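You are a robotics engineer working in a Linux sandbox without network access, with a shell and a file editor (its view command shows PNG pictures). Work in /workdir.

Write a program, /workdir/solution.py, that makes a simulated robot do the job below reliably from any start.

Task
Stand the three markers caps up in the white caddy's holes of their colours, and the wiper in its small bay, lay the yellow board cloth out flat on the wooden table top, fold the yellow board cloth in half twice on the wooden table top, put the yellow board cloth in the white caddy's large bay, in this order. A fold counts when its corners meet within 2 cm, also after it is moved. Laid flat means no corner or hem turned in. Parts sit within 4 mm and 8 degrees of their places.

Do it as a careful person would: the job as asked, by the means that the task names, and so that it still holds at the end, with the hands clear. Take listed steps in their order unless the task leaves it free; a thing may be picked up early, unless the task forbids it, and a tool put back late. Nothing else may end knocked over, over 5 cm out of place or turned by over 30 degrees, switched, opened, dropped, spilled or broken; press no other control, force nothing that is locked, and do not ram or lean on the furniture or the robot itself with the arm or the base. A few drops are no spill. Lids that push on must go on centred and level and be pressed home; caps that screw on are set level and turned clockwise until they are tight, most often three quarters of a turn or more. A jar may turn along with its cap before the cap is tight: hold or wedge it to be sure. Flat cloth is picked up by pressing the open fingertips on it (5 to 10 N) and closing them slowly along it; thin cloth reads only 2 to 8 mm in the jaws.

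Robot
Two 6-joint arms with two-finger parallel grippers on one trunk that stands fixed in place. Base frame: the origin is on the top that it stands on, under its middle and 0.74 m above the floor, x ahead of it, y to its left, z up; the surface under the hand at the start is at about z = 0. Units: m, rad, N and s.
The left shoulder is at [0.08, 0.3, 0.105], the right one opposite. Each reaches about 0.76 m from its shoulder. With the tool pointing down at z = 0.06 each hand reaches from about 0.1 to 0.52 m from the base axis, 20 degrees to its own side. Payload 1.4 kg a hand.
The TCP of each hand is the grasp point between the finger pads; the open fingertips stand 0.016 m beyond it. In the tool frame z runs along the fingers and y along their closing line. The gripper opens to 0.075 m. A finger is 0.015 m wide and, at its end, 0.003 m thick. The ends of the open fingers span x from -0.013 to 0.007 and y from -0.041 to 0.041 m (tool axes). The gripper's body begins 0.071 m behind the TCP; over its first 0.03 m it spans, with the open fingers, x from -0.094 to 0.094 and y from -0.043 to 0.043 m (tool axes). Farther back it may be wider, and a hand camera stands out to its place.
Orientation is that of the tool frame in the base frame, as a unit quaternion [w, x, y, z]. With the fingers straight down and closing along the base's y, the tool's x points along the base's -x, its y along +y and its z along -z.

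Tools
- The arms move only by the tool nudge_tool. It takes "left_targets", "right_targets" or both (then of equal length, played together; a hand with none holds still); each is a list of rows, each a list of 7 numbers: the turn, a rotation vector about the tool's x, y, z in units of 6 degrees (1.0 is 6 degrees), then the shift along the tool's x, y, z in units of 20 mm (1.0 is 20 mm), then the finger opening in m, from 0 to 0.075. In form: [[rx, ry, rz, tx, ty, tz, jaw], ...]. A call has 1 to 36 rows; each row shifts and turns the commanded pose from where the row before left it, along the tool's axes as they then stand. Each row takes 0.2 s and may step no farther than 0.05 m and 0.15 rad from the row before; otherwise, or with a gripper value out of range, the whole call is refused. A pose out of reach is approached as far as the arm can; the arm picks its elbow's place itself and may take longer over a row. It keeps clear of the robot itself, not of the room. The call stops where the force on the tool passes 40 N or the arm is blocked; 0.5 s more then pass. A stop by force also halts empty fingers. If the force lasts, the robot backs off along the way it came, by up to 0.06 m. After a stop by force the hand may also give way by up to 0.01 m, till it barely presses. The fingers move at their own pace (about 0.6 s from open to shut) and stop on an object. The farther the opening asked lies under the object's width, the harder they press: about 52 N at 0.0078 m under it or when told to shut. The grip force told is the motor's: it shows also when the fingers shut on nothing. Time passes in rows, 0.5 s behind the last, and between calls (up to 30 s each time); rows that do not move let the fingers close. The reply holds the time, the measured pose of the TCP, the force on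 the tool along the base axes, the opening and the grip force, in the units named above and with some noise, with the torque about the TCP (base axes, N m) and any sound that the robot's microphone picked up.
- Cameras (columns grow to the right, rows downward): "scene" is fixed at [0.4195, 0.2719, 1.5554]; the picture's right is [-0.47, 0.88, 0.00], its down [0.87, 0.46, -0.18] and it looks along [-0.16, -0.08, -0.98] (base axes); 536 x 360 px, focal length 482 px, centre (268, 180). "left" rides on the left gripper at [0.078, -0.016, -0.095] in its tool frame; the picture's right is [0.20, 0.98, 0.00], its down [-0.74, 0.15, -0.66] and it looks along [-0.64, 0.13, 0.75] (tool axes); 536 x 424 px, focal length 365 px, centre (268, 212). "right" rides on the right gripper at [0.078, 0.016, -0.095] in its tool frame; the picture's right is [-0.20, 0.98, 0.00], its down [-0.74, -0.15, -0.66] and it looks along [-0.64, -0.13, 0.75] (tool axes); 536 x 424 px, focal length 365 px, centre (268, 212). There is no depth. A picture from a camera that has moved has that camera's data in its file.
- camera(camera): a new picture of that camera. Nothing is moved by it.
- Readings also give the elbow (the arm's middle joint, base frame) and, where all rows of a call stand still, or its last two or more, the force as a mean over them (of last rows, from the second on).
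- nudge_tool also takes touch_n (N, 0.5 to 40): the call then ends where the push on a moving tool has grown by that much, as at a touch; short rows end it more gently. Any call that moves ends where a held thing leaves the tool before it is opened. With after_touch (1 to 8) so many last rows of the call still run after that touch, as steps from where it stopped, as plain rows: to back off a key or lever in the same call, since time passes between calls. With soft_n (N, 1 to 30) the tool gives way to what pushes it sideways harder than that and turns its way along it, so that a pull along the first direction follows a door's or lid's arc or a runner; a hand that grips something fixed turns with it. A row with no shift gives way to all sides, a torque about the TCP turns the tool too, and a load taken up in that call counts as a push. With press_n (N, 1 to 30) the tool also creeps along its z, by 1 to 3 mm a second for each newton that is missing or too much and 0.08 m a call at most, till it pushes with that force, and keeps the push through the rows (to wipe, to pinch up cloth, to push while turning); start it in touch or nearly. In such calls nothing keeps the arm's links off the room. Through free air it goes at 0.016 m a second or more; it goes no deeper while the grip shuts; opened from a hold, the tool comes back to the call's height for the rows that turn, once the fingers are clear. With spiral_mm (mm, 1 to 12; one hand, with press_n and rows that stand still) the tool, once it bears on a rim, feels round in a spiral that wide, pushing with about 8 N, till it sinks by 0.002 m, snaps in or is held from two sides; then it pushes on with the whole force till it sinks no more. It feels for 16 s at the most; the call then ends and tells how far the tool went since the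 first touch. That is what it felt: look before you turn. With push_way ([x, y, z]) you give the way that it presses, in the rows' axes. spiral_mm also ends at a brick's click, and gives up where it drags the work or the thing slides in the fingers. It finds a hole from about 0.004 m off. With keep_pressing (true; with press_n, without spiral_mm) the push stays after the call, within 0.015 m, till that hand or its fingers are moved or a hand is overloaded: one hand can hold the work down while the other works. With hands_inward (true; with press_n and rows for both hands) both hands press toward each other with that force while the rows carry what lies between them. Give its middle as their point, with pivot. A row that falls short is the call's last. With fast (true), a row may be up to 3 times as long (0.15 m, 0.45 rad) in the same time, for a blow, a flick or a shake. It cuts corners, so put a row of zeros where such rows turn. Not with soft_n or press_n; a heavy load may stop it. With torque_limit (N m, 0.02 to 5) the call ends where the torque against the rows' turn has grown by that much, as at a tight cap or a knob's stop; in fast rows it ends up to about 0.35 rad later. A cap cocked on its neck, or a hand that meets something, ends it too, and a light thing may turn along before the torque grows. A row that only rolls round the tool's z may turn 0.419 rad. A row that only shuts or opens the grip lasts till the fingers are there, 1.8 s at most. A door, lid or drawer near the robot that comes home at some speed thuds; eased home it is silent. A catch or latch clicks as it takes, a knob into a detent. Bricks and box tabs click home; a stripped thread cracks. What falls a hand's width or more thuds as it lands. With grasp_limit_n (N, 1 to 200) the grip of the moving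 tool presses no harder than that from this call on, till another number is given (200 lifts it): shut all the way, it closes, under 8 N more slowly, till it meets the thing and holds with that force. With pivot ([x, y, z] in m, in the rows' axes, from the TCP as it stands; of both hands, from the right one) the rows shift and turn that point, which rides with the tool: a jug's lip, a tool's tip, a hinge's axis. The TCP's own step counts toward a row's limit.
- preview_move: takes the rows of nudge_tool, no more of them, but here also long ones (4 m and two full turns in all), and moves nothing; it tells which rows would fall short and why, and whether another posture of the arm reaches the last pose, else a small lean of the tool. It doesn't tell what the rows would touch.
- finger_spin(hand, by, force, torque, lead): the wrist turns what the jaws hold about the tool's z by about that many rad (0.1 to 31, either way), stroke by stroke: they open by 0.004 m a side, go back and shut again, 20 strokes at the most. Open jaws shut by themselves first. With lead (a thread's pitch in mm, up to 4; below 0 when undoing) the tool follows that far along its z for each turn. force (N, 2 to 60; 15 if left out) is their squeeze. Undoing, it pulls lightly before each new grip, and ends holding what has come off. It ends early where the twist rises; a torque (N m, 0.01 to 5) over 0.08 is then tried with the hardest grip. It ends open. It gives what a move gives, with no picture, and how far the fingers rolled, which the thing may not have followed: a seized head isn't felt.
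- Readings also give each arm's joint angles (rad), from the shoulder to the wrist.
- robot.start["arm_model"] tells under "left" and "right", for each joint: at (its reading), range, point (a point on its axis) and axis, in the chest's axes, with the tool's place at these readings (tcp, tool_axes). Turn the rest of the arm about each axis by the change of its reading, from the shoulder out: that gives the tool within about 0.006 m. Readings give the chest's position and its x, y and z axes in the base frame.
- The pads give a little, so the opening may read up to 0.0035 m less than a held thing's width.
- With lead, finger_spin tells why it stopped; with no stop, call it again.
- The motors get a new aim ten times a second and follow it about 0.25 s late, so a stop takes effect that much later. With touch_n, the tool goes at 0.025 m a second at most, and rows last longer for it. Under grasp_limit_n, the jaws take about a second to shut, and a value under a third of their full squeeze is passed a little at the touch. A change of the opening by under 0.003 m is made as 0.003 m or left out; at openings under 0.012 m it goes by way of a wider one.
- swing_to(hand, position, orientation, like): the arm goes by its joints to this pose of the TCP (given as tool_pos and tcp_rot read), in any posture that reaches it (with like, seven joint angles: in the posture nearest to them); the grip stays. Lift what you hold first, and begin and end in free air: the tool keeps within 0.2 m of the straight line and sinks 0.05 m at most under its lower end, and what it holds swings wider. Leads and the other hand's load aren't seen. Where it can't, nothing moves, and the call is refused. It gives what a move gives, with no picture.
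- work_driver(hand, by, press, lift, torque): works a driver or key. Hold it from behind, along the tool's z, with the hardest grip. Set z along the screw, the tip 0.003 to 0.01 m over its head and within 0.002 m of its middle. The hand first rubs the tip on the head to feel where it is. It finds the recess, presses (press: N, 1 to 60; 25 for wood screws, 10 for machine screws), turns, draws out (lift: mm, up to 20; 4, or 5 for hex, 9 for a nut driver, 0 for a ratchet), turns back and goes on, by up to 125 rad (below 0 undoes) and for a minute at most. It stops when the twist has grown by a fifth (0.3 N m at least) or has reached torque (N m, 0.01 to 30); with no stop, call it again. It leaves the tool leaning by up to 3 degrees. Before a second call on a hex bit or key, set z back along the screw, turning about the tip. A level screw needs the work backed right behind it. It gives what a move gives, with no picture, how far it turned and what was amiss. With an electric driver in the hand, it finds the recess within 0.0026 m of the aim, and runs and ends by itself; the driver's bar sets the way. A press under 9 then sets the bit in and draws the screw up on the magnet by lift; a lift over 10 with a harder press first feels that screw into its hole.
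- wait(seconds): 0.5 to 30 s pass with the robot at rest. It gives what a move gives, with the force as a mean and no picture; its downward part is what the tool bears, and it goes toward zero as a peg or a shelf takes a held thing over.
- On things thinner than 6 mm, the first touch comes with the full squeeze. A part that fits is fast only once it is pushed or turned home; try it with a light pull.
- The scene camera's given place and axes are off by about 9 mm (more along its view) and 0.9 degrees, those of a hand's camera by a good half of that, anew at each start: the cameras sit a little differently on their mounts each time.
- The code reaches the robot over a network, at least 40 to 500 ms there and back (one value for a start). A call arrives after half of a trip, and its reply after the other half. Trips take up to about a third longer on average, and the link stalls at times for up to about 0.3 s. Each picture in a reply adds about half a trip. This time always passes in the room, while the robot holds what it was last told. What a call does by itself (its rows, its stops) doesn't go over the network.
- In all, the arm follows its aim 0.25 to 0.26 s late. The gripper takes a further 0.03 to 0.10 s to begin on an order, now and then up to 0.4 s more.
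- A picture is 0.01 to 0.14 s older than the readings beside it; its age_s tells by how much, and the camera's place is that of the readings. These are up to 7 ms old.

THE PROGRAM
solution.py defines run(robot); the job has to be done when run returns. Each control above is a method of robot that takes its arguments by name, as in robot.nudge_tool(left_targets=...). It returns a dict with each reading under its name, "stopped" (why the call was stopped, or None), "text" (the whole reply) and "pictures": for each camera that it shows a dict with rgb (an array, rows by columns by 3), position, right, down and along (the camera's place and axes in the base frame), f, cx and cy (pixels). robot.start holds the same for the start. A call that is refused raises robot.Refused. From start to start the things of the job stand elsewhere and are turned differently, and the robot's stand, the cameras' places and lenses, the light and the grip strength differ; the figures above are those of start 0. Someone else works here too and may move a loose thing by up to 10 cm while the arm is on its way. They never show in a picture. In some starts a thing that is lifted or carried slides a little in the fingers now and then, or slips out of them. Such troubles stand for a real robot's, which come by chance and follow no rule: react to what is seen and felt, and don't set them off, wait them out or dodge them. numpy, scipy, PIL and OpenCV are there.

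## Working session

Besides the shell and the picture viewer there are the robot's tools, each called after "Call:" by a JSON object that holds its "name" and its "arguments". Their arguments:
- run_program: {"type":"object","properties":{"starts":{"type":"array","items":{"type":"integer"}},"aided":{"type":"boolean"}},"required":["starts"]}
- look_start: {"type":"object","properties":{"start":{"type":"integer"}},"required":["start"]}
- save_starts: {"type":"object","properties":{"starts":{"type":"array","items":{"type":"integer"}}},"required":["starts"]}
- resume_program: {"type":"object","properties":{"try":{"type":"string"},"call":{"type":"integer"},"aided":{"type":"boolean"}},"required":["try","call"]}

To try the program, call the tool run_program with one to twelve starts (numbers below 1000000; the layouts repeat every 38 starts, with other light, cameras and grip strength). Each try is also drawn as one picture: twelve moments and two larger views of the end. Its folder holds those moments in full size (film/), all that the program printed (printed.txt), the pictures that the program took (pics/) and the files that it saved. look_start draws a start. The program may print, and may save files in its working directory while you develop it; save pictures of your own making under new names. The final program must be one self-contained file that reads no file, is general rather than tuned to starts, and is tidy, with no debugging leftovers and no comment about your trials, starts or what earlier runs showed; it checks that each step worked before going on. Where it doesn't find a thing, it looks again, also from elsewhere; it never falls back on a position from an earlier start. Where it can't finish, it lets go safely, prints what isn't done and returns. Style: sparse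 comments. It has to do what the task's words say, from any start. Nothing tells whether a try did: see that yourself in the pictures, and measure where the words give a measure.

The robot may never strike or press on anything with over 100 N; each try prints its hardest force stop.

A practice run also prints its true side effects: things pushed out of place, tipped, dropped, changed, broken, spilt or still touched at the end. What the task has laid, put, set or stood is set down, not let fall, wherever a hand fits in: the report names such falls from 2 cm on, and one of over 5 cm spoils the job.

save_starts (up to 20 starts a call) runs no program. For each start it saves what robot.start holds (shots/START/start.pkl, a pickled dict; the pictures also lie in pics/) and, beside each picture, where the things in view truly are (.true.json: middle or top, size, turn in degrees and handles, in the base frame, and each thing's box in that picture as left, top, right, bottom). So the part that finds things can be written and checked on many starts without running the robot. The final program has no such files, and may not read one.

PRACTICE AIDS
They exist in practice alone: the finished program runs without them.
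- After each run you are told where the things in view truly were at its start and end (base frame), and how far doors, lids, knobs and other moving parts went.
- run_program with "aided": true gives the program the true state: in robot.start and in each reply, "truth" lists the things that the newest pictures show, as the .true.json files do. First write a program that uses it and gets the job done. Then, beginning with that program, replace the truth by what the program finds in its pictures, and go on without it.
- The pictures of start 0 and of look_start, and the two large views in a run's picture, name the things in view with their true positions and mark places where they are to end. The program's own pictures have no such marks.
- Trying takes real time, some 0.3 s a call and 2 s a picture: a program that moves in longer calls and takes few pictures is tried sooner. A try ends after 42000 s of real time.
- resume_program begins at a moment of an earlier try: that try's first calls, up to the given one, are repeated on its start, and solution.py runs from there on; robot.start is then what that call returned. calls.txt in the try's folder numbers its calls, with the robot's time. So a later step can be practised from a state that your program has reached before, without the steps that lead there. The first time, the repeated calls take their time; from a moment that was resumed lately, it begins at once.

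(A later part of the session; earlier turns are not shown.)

View /workdir/view/a.png

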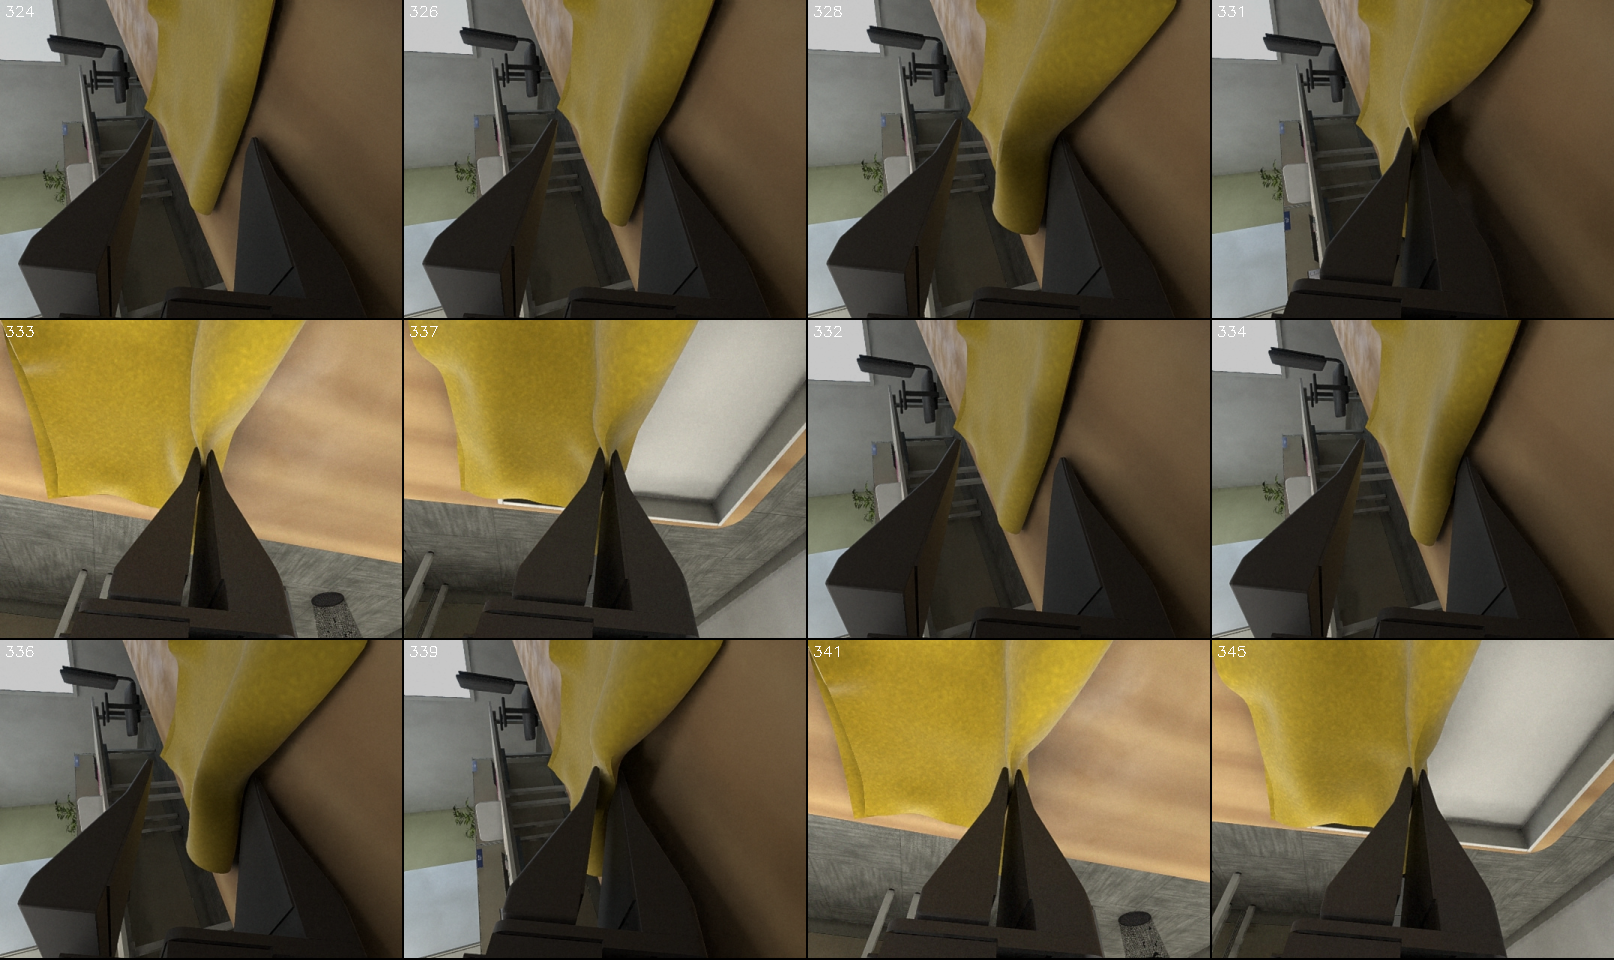

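```bash
cd /workdir; python3 dev/cv.py dev/cu_075.pkl stow -45,42/-45,58 0 16
```

```text
(no output)
```

```bash
cd /workdir; wc -l dev/src/*.py; ls dev
```

```text
   232 dev/src/a_base.py
   174 dev/src/b_motion.py
   231 dev/src/c_vision.py
   232 dev/src/d_things.py
    67 dev/src/e_calibration.py
   106 dev/src/f_bench.py
   257 dev/src/g_parts.py
   114 dev/src/h_outline.py
   352 dev/src/i_hands.py
   259 dev/src/j_cloth.py
    19 dev/src/k_main.py
  2043 total
allpics.sh
build.sh
cal3.pkl
cn.sh
cu.py
cu_075.pkl
cv.py
dbg.py
dbgc.py
dry.py
dry2.py
dryrun.sh
e1.py
e2.py
e3.py
e4.py
e5.py
ed.py
edge.py
exp_air.py
exp_all.py
exp_c1.py
exp_c10.py
exp_c11.py
exp_c12.py
exp_c13.py
exp_c2.py
exp_c3.py
exp_c4.py
exp_c5.py
exp_c6.py
exp_c7.py
exp_c8.py
exp_c9.py
exp_c9_carry.py
exp_cal.py
exp_d1.py
exp_d2.py
exp_grasp.py
exp_p.py
exp_parts.py
exp_r.py
exp_s1.py
exp_s2.py
exp_s3.py
exp_s4.py
exp_s5.py
exp_s6.py
exp_s7.py
exp_t3.py
exp_tmp.py
exp_w.py
exp_w1.py
exp_w2.py
exp_w3.py
geo1.py
geo2.py
geo3.py
kin.py
last.sh
lastn.sh
lg.sh
lib.py
mock.py
mock2.py
mont.py
multi.py
old
ov.py
pics.py
poses.pkl
poses2.pkl
queue.txt
sc.py
sheet.py
show.py
src
sum.py
t1.py
t10.py
t11.py
t12.py
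t13.py
t14.py
t15.py
t16.py
t17.py
t18.py
t19.py
t2.py
t20.py
t21.py
t22.py
t3.py
t30.py
t31.py
t32.py
t33.py
t34.py
t35.py
t4.py
t40.py
t41.py
t42.py
t43.py
t44.py
t45.py
t46.py
t47.py
t48.py
t49.py
t5.py
t50.py
t51.py
t52.py
t53.py
t54.py
t55.py
t56.py
t57.py
t58.py
t59.py
t6.py
t60.py
t61.py
t62.py
t63.py
t64.py
t65.py
t66.py
t67.py
t68.py
t69.py
t7.py
t70.py
t71.py
t72.py
t8.py
t9.py
tops.py
```

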